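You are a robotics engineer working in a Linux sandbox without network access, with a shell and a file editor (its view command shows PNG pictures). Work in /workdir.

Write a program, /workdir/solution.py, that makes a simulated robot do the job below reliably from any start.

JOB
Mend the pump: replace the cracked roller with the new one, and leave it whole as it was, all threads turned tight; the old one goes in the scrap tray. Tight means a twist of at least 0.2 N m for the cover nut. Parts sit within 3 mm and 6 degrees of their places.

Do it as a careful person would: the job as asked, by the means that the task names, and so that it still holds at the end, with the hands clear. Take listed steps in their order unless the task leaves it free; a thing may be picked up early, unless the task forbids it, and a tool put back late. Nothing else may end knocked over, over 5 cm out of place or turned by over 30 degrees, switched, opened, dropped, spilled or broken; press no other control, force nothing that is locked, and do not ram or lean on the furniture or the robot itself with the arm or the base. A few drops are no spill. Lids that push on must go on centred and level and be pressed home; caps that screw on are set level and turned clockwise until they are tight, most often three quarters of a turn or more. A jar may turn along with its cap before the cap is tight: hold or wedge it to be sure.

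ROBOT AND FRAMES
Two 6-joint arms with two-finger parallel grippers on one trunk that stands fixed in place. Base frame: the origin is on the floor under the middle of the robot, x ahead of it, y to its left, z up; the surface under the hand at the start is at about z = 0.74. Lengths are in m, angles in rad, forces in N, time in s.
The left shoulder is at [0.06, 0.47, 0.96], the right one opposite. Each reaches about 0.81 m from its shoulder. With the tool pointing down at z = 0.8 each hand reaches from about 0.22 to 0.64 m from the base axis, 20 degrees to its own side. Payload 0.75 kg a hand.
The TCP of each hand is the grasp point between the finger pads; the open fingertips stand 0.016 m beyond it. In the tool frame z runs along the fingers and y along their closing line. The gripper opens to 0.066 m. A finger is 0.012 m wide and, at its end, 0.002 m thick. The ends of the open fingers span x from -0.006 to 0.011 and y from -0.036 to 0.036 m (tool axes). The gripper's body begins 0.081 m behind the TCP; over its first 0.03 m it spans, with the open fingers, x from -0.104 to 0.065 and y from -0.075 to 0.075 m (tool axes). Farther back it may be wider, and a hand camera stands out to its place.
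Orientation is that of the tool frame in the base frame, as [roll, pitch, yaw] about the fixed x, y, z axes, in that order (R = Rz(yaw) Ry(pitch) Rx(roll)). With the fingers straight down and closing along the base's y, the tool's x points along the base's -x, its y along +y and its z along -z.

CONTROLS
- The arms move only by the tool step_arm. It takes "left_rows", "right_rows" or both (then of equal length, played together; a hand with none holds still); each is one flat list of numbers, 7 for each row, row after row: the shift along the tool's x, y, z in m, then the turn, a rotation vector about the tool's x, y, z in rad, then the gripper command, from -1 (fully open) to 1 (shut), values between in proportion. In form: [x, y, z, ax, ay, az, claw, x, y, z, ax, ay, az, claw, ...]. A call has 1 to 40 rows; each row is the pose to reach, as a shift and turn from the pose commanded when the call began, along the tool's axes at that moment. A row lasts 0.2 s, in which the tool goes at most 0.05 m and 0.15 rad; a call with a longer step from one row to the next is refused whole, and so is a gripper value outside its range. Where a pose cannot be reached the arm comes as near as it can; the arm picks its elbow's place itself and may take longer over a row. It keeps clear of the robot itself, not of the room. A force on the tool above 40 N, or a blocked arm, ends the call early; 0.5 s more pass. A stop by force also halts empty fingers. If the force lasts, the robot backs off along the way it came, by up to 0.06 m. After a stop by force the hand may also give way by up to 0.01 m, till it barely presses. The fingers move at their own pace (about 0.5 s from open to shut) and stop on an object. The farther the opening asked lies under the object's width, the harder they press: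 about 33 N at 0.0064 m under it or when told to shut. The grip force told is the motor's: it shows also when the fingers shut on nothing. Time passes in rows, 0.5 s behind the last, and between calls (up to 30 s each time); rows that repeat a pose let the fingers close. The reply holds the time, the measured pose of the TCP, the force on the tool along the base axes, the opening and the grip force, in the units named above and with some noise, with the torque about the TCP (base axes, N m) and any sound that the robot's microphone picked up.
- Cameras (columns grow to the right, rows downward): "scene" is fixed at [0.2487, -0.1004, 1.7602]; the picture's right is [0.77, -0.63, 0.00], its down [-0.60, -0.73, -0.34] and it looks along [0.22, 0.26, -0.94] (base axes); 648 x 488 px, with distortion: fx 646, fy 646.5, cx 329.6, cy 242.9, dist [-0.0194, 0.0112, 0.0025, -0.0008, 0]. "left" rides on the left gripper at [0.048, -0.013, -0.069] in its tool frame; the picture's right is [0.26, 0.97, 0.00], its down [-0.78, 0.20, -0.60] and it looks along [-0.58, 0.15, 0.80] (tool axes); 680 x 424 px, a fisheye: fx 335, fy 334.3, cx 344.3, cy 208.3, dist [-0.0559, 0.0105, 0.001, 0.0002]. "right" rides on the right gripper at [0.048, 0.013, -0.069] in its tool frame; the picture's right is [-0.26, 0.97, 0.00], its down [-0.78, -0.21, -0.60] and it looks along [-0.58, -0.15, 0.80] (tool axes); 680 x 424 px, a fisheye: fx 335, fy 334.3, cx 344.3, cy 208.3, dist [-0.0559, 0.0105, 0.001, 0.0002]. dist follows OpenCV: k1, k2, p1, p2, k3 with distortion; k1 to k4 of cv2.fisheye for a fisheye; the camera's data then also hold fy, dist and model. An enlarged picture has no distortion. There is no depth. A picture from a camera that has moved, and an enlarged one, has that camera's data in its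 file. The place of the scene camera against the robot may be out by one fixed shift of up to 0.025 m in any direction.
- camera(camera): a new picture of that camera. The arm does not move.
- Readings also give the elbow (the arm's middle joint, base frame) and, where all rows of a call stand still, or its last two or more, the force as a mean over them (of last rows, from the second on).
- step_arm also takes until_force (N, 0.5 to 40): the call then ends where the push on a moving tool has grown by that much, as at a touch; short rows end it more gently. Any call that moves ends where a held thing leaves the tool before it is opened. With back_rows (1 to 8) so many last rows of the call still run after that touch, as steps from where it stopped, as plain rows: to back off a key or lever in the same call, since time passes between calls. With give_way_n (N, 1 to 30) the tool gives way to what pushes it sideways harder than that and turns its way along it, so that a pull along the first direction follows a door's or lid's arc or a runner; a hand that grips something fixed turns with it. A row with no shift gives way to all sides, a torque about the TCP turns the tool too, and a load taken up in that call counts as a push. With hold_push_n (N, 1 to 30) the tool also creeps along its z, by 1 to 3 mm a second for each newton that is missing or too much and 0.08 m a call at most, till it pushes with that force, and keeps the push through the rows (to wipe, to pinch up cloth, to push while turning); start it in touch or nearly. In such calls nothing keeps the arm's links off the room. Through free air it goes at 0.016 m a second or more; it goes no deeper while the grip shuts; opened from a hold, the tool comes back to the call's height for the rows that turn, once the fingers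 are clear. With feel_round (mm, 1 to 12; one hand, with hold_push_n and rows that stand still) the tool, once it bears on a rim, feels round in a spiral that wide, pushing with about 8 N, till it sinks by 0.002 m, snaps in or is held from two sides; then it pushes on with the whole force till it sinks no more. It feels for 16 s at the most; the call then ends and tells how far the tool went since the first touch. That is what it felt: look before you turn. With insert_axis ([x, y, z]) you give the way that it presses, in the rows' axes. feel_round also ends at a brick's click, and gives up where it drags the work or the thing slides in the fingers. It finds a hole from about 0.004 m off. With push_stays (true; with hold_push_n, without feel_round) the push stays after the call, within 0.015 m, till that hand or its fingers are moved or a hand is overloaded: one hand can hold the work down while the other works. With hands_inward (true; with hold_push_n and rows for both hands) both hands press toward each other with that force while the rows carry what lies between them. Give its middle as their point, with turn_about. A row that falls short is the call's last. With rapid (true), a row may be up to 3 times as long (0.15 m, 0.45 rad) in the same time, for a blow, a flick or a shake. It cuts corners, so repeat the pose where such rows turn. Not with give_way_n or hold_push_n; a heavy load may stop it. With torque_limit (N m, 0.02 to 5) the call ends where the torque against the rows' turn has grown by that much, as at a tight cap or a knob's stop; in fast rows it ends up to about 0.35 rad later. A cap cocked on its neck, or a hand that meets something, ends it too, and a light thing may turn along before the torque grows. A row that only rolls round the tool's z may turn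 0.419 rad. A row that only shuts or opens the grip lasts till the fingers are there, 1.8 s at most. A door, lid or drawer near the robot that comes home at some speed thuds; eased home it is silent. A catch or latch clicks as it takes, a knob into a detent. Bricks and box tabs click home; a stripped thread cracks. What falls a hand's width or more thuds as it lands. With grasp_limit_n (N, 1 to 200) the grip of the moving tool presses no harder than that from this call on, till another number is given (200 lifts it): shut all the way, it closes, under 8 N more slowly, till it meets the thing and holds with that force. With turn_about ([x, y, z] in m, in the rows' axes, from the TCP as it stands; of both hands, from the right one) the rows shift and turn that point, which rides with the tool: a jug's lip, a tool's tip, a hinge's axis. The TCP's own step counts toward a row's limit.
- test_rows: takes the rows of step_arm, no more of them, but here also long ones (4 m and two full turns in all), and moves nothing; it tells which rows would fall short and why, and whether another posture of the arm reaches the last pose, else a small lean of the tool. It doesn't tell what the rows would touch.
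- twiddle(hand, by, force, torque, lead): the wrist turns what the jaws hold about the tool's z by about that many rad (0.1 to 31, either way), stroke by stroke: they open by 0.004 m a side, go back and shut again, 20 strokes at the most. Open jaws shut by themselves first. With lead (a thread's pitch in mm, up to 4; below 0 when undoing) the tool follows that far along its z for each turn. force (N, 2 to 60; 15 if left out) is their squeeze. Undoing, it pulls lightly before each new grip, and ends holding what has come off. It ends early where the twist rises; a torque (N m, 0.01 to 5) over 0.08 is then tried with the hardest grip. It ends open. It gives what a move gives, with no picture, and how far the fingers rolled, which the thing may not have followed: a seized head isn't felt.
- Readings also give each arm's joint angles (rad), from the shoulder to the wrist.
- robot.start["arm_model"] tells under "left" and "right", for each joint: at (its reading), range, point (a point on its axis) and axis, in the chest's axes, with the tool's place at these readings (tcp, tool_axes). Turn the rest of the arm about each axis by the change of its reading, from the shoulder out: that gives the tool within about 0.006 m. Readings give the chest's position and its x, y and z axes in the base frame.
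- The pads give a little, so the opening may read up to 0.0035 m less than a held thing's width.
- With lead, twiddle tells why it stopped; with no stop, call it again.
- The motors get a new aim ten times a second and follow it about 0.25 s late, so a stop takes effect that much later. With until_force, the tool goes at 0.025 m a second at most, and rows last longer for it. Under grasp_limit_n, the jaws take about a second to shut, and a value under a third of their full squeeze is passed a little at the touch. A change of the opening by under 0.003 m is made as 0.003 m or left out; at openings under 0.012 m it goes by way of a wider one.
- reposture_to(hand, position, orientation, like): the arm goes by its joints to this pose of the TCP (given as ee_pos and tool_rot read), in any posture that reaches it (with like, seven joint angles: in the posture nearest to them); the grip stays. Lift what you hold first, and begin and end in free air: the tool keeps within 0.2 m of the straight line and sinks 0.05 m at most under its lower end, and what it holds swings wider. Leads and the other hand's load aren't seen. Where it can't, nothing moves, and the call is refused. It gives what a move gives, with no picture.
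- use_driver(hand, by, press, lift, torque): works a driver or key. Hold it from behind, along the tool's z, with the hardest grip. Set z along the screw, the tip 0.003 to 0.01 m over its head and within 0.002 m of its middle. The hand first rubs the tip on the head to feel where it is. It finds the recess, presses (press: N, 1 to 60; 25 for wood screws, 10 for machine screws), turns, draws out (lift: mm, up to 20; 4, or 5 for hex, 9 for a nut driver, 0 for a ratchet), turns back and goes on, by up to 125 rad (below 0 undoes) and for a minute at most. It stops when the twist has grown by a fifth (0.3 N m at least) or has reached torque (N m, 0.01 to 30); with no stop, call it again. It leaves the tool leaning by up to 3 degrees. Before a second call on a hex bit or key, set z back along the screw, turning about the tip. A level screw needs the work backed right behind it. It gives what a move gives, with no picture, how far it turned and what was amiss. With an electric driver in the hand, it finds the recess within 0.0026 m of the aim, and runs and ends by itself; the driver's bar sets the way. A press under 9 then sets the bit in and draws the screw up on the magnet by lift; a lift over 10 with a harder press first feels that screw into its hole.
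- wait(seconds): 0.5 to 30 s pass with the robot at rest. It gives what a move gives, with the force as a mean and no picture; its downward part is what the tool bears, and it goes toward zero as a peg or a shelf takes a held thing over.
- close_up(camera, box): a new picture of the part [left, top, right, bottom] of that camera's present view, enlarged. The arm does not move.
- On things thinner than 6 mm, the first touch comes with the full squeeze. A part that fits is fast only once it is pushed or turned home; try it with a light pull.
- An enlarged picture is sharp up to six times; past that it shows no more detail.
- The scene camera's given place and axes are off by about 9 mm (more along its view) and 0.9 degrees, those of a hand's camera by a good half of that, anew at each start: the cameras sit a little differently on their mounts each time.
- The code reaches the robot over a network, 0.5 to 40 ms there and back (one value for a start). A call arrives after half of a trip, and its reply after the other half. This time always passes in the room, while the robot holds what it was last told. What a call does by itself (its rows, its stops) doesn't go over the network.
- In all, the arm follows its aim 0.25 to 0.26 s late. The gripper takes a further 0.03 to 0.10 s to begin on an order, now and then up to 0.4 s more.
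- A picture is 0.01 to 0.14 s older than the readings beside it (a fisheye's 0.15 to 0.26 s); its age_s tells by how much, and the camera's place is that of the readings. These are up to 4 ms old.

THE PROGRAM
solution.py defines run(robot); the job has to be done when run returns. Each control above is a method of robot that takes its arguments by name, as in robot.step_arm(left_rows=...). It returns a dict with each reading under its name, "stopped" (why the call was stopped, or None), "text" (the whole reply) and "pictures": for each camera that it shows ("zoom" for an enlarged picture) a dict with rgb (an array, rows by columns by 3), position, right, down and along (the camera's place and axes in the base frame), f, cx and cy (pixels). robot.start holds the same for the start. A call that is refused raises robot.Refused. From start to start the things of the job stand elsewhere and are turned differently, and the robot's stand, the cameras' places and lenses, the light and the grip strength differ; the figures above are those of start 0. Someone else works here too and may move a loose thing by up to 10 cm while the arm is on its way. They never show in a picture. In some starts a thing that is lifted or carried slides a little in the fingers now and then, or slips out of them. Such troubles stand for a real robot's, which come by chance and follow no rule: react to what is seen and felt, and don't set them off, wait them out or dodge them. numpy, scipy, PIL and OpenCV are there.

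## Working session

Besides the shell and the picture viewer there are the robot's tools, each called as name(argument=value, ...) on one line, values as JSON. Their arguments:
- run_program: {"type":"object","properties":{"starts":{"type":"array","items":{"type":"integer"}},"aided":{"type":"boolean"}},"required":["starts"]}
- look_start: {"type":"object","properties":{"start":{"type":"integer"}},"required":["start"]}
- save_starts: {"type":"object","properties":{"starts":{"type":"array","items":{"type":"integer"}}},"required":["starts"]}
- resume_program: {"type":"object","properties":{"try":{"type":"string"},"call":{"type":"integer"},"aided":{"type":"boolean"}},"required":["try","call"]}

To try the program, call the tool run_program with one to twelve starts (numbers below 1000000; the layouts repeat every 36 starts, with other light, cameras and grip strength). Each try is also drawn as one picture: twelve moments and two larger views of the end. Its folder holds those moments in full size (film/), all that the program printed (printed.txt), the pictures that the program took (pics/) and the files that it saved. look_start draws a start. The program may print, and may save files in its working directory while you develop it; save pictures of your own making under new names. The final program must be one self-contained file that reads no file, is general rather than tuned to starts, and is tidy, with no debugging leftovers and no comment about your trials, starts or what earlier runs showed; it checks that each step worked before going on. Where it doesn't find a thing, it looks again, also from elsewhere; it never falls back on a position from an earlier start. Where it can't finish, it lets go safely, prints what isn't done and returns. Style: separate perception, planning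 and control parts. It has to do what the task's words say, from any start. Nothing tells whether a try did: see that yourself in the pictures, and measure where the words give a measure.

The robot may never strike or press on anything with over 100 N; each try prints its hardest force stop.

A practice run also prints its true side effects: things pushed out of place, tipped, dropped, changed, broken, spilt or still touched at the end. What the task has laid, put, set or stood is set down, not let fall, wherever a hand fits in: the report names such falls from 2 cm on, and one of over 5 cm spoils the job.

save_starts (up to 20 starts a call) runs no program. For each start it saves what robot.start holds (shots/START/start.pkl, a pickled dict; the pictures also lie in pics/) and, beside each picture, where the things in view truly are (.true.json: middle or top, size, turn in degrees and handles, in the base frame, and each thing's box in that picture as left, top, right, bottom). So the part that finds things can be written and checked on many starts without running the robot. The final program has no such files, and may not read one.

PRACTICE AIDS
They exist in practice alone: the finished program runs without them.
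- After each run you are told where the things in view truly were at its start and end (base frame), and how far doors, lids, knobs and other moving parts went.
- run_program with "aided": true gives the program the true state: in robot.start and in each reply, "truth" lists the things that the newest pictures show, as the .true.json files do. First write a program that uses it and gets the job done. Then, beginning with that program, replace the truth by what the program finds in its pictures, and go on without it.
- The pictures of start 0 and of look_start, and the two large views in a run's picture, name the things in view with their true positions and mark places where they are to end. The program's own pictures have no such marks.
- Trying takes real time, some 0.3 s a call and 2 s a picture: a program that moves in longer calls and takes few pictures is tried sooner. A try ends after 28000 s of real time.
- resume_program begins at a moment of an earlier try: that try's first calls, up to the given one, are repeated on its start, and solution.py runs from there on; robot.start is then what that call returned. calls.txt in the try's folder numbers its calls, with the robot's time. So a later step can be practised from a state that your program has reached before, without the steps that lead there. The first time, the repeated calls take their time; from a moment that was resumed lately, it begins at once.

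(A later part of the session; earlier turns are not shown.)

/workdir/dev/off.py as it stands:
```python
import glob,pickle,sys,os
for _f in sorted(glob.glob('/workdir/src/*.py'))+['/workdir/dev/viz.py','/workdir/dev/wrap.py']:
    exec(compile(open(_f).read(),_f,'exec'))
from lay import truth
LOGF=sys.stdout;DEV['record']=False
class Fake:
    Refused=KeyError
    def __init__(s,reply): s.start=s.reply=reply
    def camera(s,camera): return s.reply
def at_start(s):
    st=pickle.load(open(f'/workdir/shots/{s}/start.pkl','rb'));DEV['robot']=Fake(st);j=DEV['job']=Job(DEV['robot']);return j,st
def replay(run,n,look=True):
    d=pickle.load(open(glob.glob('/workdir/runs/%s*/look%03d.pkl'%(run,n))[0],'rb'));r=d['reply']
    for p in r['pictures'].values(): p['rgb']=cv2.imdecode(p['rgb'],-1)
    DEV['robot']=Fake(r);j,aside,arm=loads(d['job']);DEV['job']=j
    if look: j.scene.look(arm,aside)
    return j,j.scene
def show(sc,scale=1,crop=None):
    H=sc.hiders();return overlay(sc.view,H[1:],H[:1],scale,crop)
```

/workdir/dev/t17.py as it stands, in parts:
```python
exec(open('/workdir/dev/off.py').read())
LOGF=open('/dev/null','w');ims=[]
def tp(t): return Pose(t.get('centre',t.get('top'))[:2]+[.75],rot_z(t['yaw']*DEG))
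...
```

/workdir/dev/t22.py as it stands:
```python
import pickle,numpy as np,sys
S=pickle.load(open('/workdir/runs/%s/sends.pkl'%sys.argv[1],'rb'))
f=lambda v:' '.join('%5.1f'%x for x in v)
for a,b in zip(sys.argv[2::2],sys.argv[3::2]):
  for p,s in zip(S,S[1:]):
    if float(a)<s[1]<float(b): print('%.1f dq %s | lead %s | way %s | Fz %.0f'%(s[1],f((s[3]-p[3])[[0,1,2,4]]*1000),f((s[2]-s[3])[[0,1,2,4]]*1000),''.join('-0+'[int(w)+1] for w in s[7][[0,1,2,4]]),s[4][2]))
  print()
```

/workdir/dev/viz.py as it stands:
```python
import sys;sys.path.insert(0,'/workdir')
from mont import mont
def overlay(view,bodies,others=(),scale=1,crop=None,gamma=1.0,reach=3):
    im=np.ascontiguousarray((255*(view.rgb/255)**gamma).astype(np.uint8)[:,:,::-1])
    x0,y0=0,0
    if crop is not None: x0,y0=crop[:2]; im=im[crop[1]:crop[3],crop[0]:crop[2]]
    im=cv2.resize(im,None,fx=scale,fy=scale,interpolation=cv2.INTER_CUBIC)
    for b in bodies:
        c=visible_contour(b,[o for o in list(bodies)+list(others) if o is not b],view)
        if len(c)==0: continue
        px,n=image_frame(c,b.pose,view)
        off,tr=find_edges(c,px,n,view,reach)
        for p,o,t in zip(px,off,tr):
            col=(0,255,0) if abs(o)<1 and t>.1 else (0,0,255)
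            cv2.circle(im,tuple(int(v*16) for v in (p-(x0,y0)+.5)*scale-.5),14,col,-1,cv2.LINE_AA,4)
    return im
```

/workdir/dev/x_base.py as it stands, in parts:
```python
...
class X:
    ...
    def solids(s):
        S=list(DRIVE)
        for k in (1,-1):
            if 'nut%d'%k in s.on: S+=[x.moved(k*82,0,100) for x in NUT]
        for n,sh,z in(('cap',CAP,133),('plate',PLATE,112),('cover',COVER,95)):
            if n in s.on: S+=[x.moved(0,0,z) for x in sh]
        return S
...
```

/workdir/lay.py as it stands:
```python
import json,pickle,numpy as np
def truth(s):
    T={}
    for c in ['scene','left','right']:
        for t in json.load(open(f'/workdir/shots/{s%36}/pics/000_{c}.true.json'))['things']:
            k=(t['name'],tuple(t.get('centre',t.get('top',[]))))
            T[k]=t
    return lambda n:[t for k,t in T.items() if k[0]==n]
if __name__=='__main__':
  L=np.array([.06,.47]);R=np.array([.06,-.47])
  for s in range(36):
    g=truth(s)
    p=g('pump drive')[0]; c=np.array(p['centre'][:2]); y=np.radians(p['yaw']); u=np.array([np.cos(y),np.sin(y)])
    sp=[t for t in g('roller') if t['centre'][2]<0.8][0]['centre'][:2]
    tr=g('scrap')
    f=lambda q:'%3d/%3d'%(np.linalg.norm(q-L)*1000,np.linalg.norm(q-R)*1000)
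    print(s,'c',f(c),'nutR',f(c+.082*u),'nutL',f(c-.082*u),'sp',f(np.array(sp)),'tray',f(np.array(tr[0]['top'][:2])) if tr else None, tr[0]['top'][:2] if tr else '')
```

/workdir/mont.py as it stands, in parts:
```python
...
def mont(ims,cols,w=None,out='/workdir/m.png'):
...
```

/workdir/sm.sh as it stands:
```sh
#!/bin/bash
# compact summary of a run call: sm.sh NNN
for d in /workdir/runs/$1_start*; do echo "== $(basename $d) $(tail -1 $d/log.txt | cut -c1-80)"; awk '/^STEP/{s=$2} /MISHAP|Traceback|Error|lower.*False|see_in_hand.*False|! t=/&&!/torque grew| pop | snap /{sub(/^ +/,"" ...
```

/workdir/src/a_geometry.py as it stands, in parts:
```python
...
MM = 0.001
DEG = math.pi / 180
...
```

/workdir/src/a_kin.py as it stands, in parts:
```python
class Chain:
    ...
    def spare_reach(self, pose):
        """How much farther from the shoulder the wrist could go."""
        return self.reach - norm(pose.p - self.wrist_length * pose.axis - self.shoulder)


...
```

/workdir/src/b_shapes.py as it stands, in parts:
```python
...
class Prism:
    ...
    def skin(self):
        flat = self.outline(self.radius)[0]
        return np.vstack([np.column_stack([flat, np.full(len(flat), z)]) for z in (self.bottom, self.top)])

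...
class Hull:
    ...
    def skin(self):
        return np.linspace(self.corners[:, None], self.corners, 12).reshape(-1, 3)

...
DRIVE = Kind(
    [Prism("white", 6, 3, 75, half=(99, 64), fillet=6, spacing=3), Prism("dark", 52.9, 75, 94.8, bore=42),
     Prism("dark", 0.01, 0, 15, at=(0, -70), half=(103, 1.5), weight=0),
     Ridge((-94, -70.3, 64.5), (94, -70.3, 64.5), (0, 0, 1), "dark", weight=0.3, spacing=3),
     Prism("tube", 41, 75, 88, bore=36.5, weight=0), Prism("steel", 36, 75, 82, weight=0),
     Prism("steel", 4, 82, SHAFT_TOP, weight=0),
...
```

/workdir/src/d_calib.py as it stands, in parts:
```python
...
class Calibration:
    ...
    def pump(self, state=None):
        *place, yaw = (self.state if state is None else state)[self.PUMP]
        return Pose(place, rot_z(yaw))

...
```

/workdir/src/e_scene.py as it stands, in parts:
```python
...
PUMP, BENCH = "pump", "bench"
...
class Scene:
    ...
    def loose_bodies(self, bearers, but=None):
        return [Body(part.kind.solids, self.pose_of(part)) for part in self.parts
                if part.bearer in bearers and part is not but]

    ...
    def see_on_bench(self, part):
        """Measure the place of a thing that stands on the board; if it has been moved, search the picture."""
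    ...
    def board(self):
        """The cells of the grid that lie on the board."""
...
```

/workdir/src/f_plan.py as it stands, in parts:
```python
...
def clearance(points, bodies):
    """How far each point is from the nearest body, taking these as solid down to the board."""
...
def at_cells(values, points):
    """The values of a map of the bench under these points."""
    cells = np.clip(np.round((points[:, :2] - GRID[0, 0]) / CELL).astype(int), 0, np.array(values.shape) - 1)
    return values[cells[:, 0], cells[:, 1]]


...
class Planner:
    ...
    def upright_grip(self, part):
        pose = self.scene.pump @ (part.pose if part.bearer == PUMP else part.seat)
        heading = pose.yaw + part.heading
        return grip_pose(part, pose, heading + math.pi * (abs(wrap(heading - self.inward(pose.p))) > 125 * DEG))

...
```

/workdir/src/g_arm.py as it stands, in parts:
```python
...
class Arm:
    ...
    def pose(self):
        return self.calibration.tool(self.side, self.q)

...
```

View /workdir/runs/026_start80/film.png

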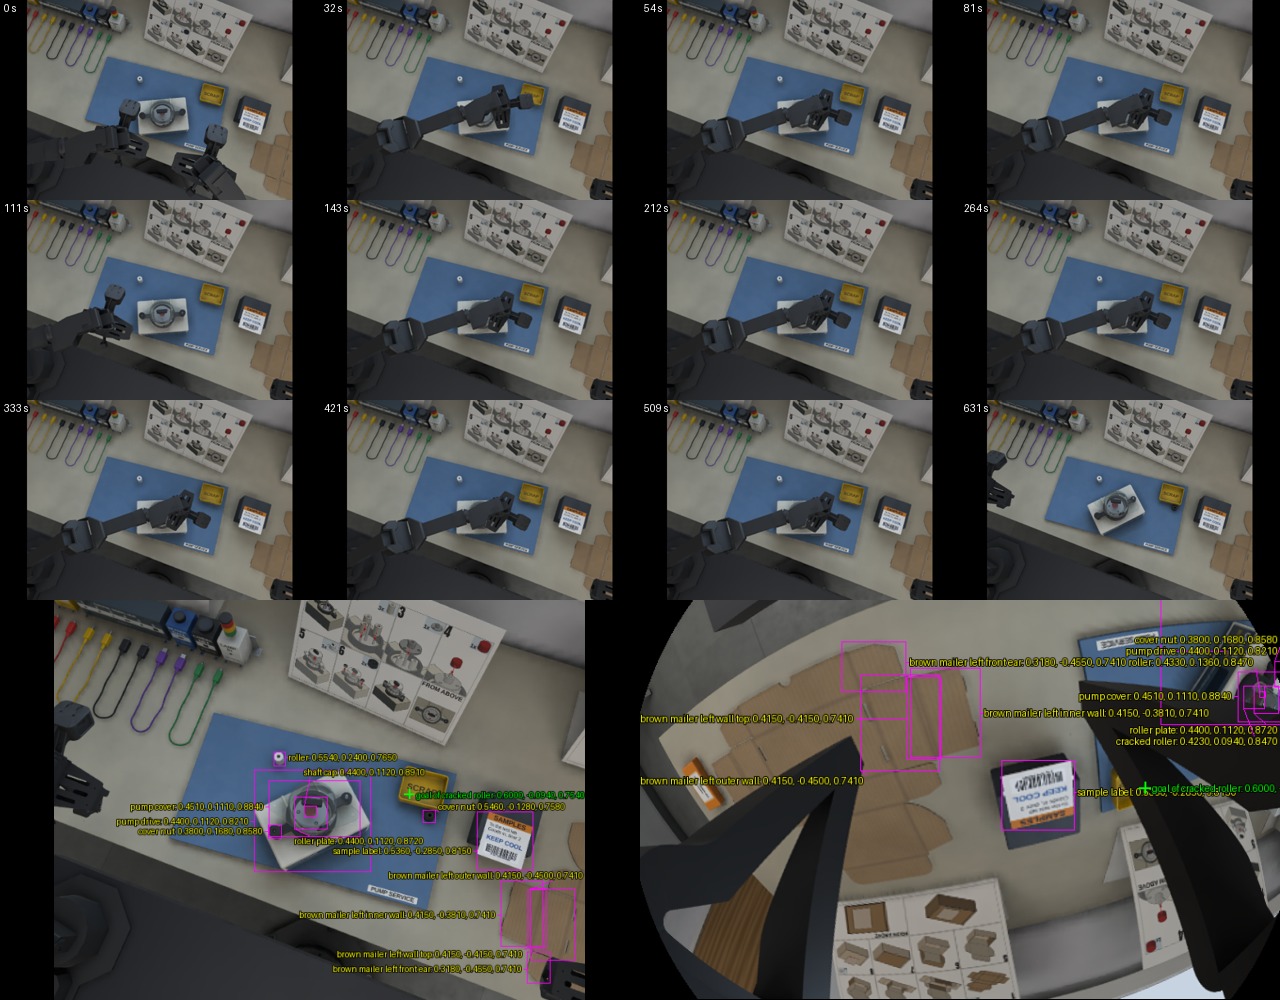

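```bash
cd /workdir; sed -n '2,62p;108,135p' runs/026_start80/log.txt | cut -c1-150; sed -i 's/grep -h "mount"/X/' sm.sh
```

```text
mount 0.99
mount 1.00
> search new roller scrap tray t=11
 ['stopped', 'text', 'taken', 'truth', 'pictures']
 # look 1 True 1 0.89/348 d[14.5 -3.9 -5. ] [ 1.9 -0.7  6.4]
  . fit new roller 0.80/150 d[-0.2  0.8 -0.4] [ 0. -0.  0.]
 = see_on_bench new roller -> True TRUE [-88. 187.   0.] y-111 t0 | est [-89.3 187.4  -0.5] y66 t0.1
 = see_on_bench scrap tray -> False 
 # look 2 True 1 0.92/687 d[-6.7  1.4  4.8] [-0.5 -0.2  0. ]
 = see_on_bench scrap tray -> False 
 # look 3 True 1 0.94/645 d[ 1.4  0.9 -0.3] [ 0.   0.2 -0.2]
  . fit scrap tray 1.00/139 d[ 15.2 -27.   -8.2] [ -0.8   1.6 -47.5]
 = see_on_bench scrap tray -> True 
STEP 1 bring the pump within reach t=26.1
= slide_needed [0. 0. 0.] -> [-0.  0. -0.]
= slide_needed [0. 0. 0.] -> [-0.  0. -0.]
STEP 2 take off the right cover nut t=26.1
> unscrew right cover nut t=26
 # look 4 True 1 0.90/128 d[1.5 1.8 1.9] [ 0. -0.  0.]
   # look 5 True 1 0.93/127 d[ 0.5 -0.   0.9] [0.3 0.2 0.1]
   . fit right cover nut 0.89/66 d[-0.2  0.4  0.6] [-0.1 -0.   0. ]
  = offset_from_seat right cover nut -> [-0.4 -0.   0.6] TRUE [ 82.  -1. 100.] y0 t0 | est [ 82.   0. 100.] y0 t0.0
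 = nut_height right cover nut -> 0.0006 TRUE [ 82.  -1. 100.] y0 t0 | est [ 82.    0.  100.6] y0 t0.0
 ~ settle 8s [-1.5 -1.9  1.9] [-0.4 -0.1  0.1]
 ~ settle 7s [-5.  -4.1  0.4] [-0.2  0.2 -0.8]
MISHAP Mishap('the hand does not get to its place') t=61
> search t=62
 # look 6 True 1 0.96/120 d[-0.6 -1.2 -0.3] [-0.   0.  -0.6]
STEP 2 take off the right cover nut t=68.0
> unscrew right cover nut t=68
 # look 7 True 1 0.90/131 d[-0.8  0.5  0.4] [ 0.  -0.  -0.2]
   # look 8 True 1 0.93/124 d[-0.  -0.1  0.6] [0.2 0.1 0.1]
   . fit right cover nut 0.97/72 d[-0.2  0.2  0.2] [-0.  -0.1 -0. ]
  = offset_from_seat right cover nut -> [-0.3 -0.1  0.7] TRUE [ 81.  -0. 100.] y138 t0 | est [ 82.    0.  100.6] y0 t0.0
 = nut_height right cover nut -> 0.0007 TRUE [ 81.  -0. 100.] y138 t0 | est [ 82.    0.  100.7] y0 t0.0
 ~ settle 8s [-2.3 -2.   0.8] [ 0.2  0.3 -0.2]
 ~ settle 6s [-3.4 -2.9  1.4] [-0.9 -0.2 -0.1]
MISHAP Mishap('the hand does not get to its place') t=104
> search t=105
 # look 9 True 1 0.95/131 d[-1.  -0.7 -0.4] [-0.   0.  -0.6]
STEP 2 take off the right cover nut t=110.7
> unscrew right cover nut t=111
 # look 10 True 1 0.91/138 d[-1.   0.4  0. ] [ 0.   0.  -0.3]
   # look 11 True 1 0.93/119 d[0.1 0.4 0.1] [ 0.  0. -0.]
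   . fit right cover nut 1.00/74 d[-0.1  0.2  0.1] [-0.1 -0.1 -0. ]
  = offset_from_seat right cover nut -> [-0.2  0.   0.8] TRUE [ 81.   0. 101.] y-153 t0 | est [ 82.    0.  100.7] y0 t0.0
 = nut_height right cover nut -> 0.0008 TRUE [ 81.   0. 101.] y-153 t0 | est [ 82.    0.  100.8] y0 t0.0
 ~ settle 8s [-0.3 -0.8  2.2] [-0.5 -0.3  0.3]
 ~ settle 7s [-2.6 -2.5  0.1] [ 0.1  0.4 -0.2]
   # look 12 True 1 0.95/125 d[-2.   1.   0.2] [ 0. -0. -1.]
   . fit right cover nut 1.00/70 d[-0.1  0.   0.2] [-0.  -0.1 -0. ]
  = offset_from_seat right cover nut -> [-0.  -0.1  1. ] TRUE [ 81.  -1. 101.] y-13 t0 | est [ 82.    0.  100.8] y0 t0.0
 = nut_height right cover nut -> 0.0010 TRUE [ 81.  -1. 101.] y-13 t0 | est [ 82.   0. 101.] y0 t0.0
 ~ settle 6s [-2.3 -0.1  1.3] [ 0.1  0.  -0.4]
 ~ settle 6s [0.4 1.1 2.1] [0.4 0.3 0.3]
   # look 13 True 1 0.95/127 d[-1.2  0.9  0.1] [ 0. -0. -1.]
   . fit right cover nut 1.00/54 d[-0.1  0.1  0.3] [-0.  -0.1 -0. ]
  = offset_from_seat right cover nut -> [-0.1 -0.   1.3] TRUE [ 82.  -1. 101.] y39 t0 | est [ 82.   0. 101.] y0 t0.0
 = nut_height right cover nut -> 0.0013 TRUE [ 82.  -1. 101.] y39 t0 | est [ 82.    0.  101.3] y0 t0.0
 ~ settle 7s [-3.1 -1.6 -0.3] [-0.1 -0.3 -0.7]
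 ~ settle 6s [1.8 0.8 1.3] [0.4 0.1 0.2]
 ~ settle 6s [1.4 0.8 0.1] [-0.2 -0.2 -0.2]
   # look 22 True 1 0.99/137 d[-0.5 -0.6  0.1] [ 0.1  0.  -0.3]
   . fit right cover nut 1.00/61 d[-0.   0.   1.3] [-0.1  0.   0. ]
  = offset_from_seat right cover nut -> [-0.  -0.   4.6] TRUE [ 82.  -0. 105.] y-137 t0 | est [ 82.    0.  103.4] y0 t0.0
 = nut_height right cover nut -> 0.0046 TRUE [ 82.  -0. 105.] y-137 t0 | est [ 82.    0.  104.6] y0 t0.0
 ~ settle 6s [ 1.  -1.9  2.4] [-0.1  0.1 -0.1]
   # look 23 True 1 0.94/126 d[-0.3 -0.6 -0.1] [ 0.1 -0.   0.1]
   . fit right cover nut 1.00/66 d[ 0.  -0.1  1.2] [-0.1 -0.1 -0. ]
  = offset_from_seat right cover nut -> [0.1 0.  5.8] TRUE [ 81.   0. 106.] y-18 t0 | est [ 82.   -0.  104.6] y0 t0.0
 = nut_height right cover nut -> 0.0058 TRUE [ 81.   0. 106.] y-18 t0 | est [ 82.   -0.  105.8] y0 t0.0
 ~ settle 6s [-0.  -0.8  3.3] [-0.4 -0.4  0.1]
 ! t=558.0 stopped in row 24 (left hand): the held thing left the tool; the commanded pose is now the measured one thud False w 20.0 F [ 1.3 -1.5  1.3
   # look 24 False 3 0.18/34 d[ 0.6 -5.6  0. ] [-0.   0.   1.7]
MISHAP Mishap('the pump does not show') t=574
> search t=576
 # look 25 True 3 0.98/269 d[ 7.8 -3.8 -0.2] [-0.  -0.1  2. ]
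STEP 2 take off the right cover nut t=581.2
> unscrew right cover nut t=581
 # look 26 True 1 0.92/140 d[-0.4  0.3  0.3] [-0.  -0.  -0.1]
 ~ settle 8s [ 1.5 -1.2  0.6] [-0.4 -0.4 -0.2]
   # look 27 True 1 0.88/119 d[0.2 0.4 0.4] [-0. -0.  0.]
   . fit right cover nut 0.21/19 d[-2.2 -1.9 18.7] [ 0.  -0.1  0. ]
   # look 28 True 1 0.87/125 d[-0.  -0.2  0.3] [-0. -0. -0.]
   . fit right cover nut 0.05/4 d[ 0.4 -0.1  1.2] [-0. -0.  0.]
   # look 29 True 1 0.92/146 d[-0.3 -0.   0.3] [-0.  0. -0.]
   . fit right cover nut 0.09/7 d[-0.1 -0.6  1. ] [-0.1  0.  -0. ]
MISHAP Mishap('the right cover nut does not show in its place') t=600
> search t=601
```

```bash
cd /workdir; sed -n '418,432p;470,483p' runs/026_start90/log.txt | cut -c1-130; echo; sed -n '410,442p' runs/026_start107/log.txt | grep -v "fit\|offset_from" | cut -c1-130;  cd dev; python3 t22.py 026_start90 1118 1146; cat > t28.py <<'E'
import off
from off import *
off.LOGF=open('/dev/null','w')
j,sc=replay('026_start80',3);sc.see_on_bench(sc.tray)
P=j.left.plan;rim=sc.pump(DRIVE.solids[0].skin()*(MM,MM,0))
print(sc.tray.pose.p,sc.tray.pose.yaw/DEG,sc.pump.p,at_cells(sc.board(),rim).mean(),clearance(rim,sc.loose_bodies((BENCH,))).min(),j.left.arm.chain.spare_reach(P.upright_grip(sc.nuts[1]))*1000)
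b=np.dstack([sc.board()*120,(sc.floor>0)*200,(sc.floor<0)*200]).astype(np.uint8)[::-1,::-1]
mont([show(sc),cv2.resize(np.ascontiguousarray(b),(680,424))],2,680)
E
python3 t28.py
```

```text
 # look 80 True 1 1.00/72 d[-0.1 -0.5  0.2] [ 0.  -0.   0.1]
  . fit right cover nut 0.97/93 d[0.4 0.4 0.4] [-0.  0.  0.]
 = see_on_bench right cover nut -> True TRUE [-132.  104.    0.] y-58 t0 | est [-132.7  103.7    0.2] y-27 t0.0
 = hold right cover nut -> None TRUE [-132.  105.    1.] y-58 t0 | est [-132.3  104.6    0.2] y-27 t0.0
> put_in_pump right cover nut t=1127
 # look 81 True 1 0.98/181 d[ 0.2  0.4 -0.2] [ 0.  0. -0.]
  . fit right cover nut 1.00/54 d[ 0.2 -0.1  0.4] [-0.2 -0.1 -0. ]
 = see_in_hand right cover nut -> True TRUE [ 84.   1. 202.] y-31 t6 | est [ 85.    2.  201.4] y0 t6.0
 # look 82 True 1 0.97/176 d[0.  0.3 0.1] [ 0. -0.  0.]
  . fit right cover nut 0.98/42 d[-0.1  0.2  0.1] [-0.4  0.  -0. ]
 = see_in_hand right cover nut -> True TRUE [ 82.   1. 123.] y-31 t0 | est [ 82.3   1.4 122.3] y0 t0.4
  ~ settle 10s [-1.2  1.  -4.1] [ 0.2  0.2 -0.1]
MISHAP Mishap('the hand does not get to its place') t=1145
> search t=1146
 # look 83 True 1 0.95/220 d[-0.1 -1.7 -0.2] [-0.1 -0.   0.1]
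  = offset_from_seat right cover nut -> [ 0.1 -0.   4.6] TRUE [ 82.  -0. 105.] y-135 t0 | est [ 82.    0.  105.8] y0 t0.0
 = nut_height right cover nut -> 0.0046 TRUE [ 82.  -0. 105.] y-135 t0 | est [ 82.    0.  104.6] y0 t0.0
   # look 91 True 1 0.94/186 d[ 0.1 -0.6 -0.1] [-0.1 -0.1  0.3]
   . fit right cover nut 1.00/74 d[-0.   0.  -1.4] [-0.1 -0.  -0. ]
  = offset_from_seat right cover nut -> [0.  0.  3.2] TRUE [ 82.  -0. 103.] y117 t0 | est [ 82.    0.  104.6] y0 t0.0
 = nut_height right cover nut -> 0.0032 TRUE [ 82.  -0. 103.] y117 t0 | est [ 82.    0.  103.2] y0 t0.0
 ~ settle 6s [ 0.7 -0.7  1.8] [0.1 0.  0.2]
   # look 92 True 1 0.93/194 d[-0.6  0.2 -0.1] [-0.  -0.   0.2]
   . fit right cover nut 0.98/63 d[-0.1  0.  -1.1] [-0.1  0.  -0. ]
  = offset_from_seat right cover nut -> [ 0.  -0.1  2.1] TRUE [ 82.  -0. 102.] y13 t0 | est [ 82.    0.  103.2] y0 t0.0
 = nut_height right cover nut -> 0.0021 TRUE [ 82.  -0. 102.] y13 t0 | est [ 82.    0.  102.1] y0 t0.0
 ~ settle 7s [ 1.5 -4.2  4. ] [-0.4 -0.6  0. ]
MISHAP Mishap('the hand does not get to its place') t=1287
> search t=1288

 = see_in_hand right cover nut -> True TRUE [ 81.  -0. 123.] y-138 t1 | est [ 81.7   0.7 123.5] y1 t1.2
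  v sink 5.7 [-0.5  0.5 -5.5] z 130.1 F [-5.4  6.5 -1. ]
  v off [ 0.3 -0.3  2.4] z 127.8 F [ 4.7 -5.3  2.3] w 24.4
 = lower right cover nut . 0.1060 0.0060 -> True TRUE [ 82.  -1. 106.] y-138 t0 | est [ 82.4   0.1 105.9] y1 t0.4
> run_down right cover nut t=1113
   # look 83 True 1 0.92/138 d[0.2 0.1 0.1] [ 0.  -0.  -0.1]
 = nut_height right cover nut -> 0.0060 TRUE [ 82.  -1. 106.] y-138 t0 | est [ 82.   0. 106.] y0 t0.0
 ~ settle 8s [-1.   1.7  1.2] [0.2 0.  0.4]
 ! t=1127.7 stopped in row 23 (left hand): the held thing left the tool; the commanded pose is now the measured one None False w 1
   # look 84 True 1 0.86/161 d[ 0.  -0.2 -0.5] [ 0.1 -0.   0. ]
 = nut_height right cover nut -> 0.0056 TRUE [ 82.  -1. 105.] y-104 t0 | est [ 82.   -0.  105.6] y0 t0.0
 ~ settle 6s [-0.3  0.7 -2.4] [ 0.3  0.2 -0.2]
   # look 85 True 1 0.92/151 d[-0.   0.1  0.1] [-0.  -0.   0.1]
 = nut_height right cover nut -> 0.0044 TRUE [ 82.  -1. 104.] y142 t0 | est [ 82.    0.  104.4] y0 t0.0
   # look 86 True 1 0.83/160 d[0.4 0.2 0.9] [-0.  -0.1  0.1]
 = nut_height right cover nut -> 0.0030 TRUE [ 83.   0. 102.] y27 t0 | est [ 82.   0. 103.] y0 t0.0
 ~ settle 6s [ 1.5 -0.9  2. ] [-0.2 -0.3 -0. ]
   # look 87 True 1 0.87/137 d[ 0.1  0.  -0.1] [ 0. -0.  0.]
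 = nut_height right cover nut -> 0.0019 TRUE [ 83.   0. 101.] y-45 t0 | est [ 82.    0.  101.9] y0 t0.0
 ~ settle 6s [-1.   0.5  0.5] [-0.1 -0.3 -0.2]
 ~ settle 6s [ 1.8 -1.2  5.8] [-0.3 -0.1  0. ]
MISHAP Mishap('the hand does not get to its place') t=1251
> search t=1252
1118.2 dq  -5.5   4.6  -2.6  -3.1 | lead   0.5  16.2 -21.2   2.2 | way -+-- | Fz 2
1119.1 dq   0.5   1.0  -0.4  -2.6 | lead   0.5  15.4 -10.2   4.1 | way -++- | Fz 1
1120.1 dq  -0.4  -0.7   1.3  -0.6 | lead   1.5  -9.9  -7.6   4.9 | way --+- | Fz -2
1121.0 dq   0.1  -0.5   0.6  -0.1 | lead   1.8 -10.1  -5.0   5.2 | way --+- | Fz -2
1121.9 dq   0.5   0.1   8.7  -3.9 | lead   1.7 -10.5 -10.9   9.2 | way --+- | Fz -2
1122.8 dq  -0.1   0.6  -4.3   7.7 | lead   1.8 -12.7 -17.0   2.2 | way ---- | Fz -2
1123.9 dq  -0.5  -1.6  -1.9  -2.6 | lead   1.5 -12.0 -17.6   3.6 | way ---- | Fz -2
1125.2 dq  -0.0   0.2  -4.5   3.4 | lead   1.5 -12.1 -13.0   0.3 | way ---- | Fz 0
1127.0 dq  -2.7 -40.2  -3.6  48.7 | lead   4.2 -16.0 -21.7   8.5 | way ---+ | Fz -2
1128.9 dq  -1.2 -176.5 -295.7 474.1 | lead   5.3 -14.3 -16.4   0.4 | way ---+ | Fz -3
1131.2 dq 436.6 232.0 -416.3  80.2 | lead   2.5 -12.3  28.1 -14.9 | way ++-+ | Fz -3
1132.5 dq  -2.2   1.6  -3.3   2.8 | lead   1.0 -40.0  45.8 -24.0 | way --+- | Fz 1
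1134.8 dq  -5.4 112.5  46.1 -53.6 | lead   2.9 -26.7  55.4 -31.6 | way -+-- | Fz -1
1136.1 dq   4.3 -12.3  42.7 -41.1 | lead   6.0 -51.1  53.1 -26.3 | way +-+- | Fz -1
1137.0 dq   0.5  -8.5  15.7  -7.2 | lead   4.9 -43.7  40.0 -16.0 | way +-++ | Fz -1
1138.0 dq  -1.6   1.7  -5.0   4.9 | lead   1.9 -18.8  34.7 -20.0 | way -+-+ | Fz -1
1138.9 dq  -0.4   3.2 -12.8   1.0 | lead   2.8 -19.8  45.4 -21.1 | way -+-+ | Fz -1
1139.8 dq   0.1   5.1  -2.4   8.5 | lead   7.2 -23.5  61.2 -27.7 | way ++++ | Fz -0
1140.7 dq   4.2   0.1  14.3  -9.1 | lead   3.7 -23.4  40.8 -18.6 | way ++++ | Fz 1
1141.6 dq  -4.6  -6.9 -16.2   6.0 | lead   2.3 -45.2  45.7 -23.3 | way ---+ | Fz 0
1142.5 dq   1.0   1.9   6.7  -1.7 | lead   6.1 -17.6  52.6 -21.4 | way ++++ | Fz 2
1143.5 dq   0.3  -0.7  18.7  -6.1 | lead   6.0 -14.8  35.4 -15.1 | way ++++ | Fz -1
1144.4 dq   0.6   0.4 -23.2   9.6 | lead   5.2 -41.2  43.1 -24.9 | way +--+ | Fz -2
1145.3 dq  -0.5  -0.2  25.5 -14.2 | lead   5.5 -12.3  28.3 -11.2 | way ++++ | Fz 2

[ 0.6 -0.1  0.7] 93.87956337729717 [0.4 0.1 0.7] 0.634453781512605 0.07595367980501397 -20.572042739110064
```

```bash
cd /workdir && wc -l src/*.py dev/wrap.py
```

```text
  107 src/a_geometry.py
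   57 src/a_kin.py
  292 src/b_shapes.py
  194 src/c_fit.py
   80 src/c_search.py
   76 src/d_calib.py
  244 src/e_scene.py
  219 src/f_plan.py
  146 src/g_arm.py
  310 src/h_hand.py
  168 src/i_job.py
  147 dev/wrap.py
 2040 total
```

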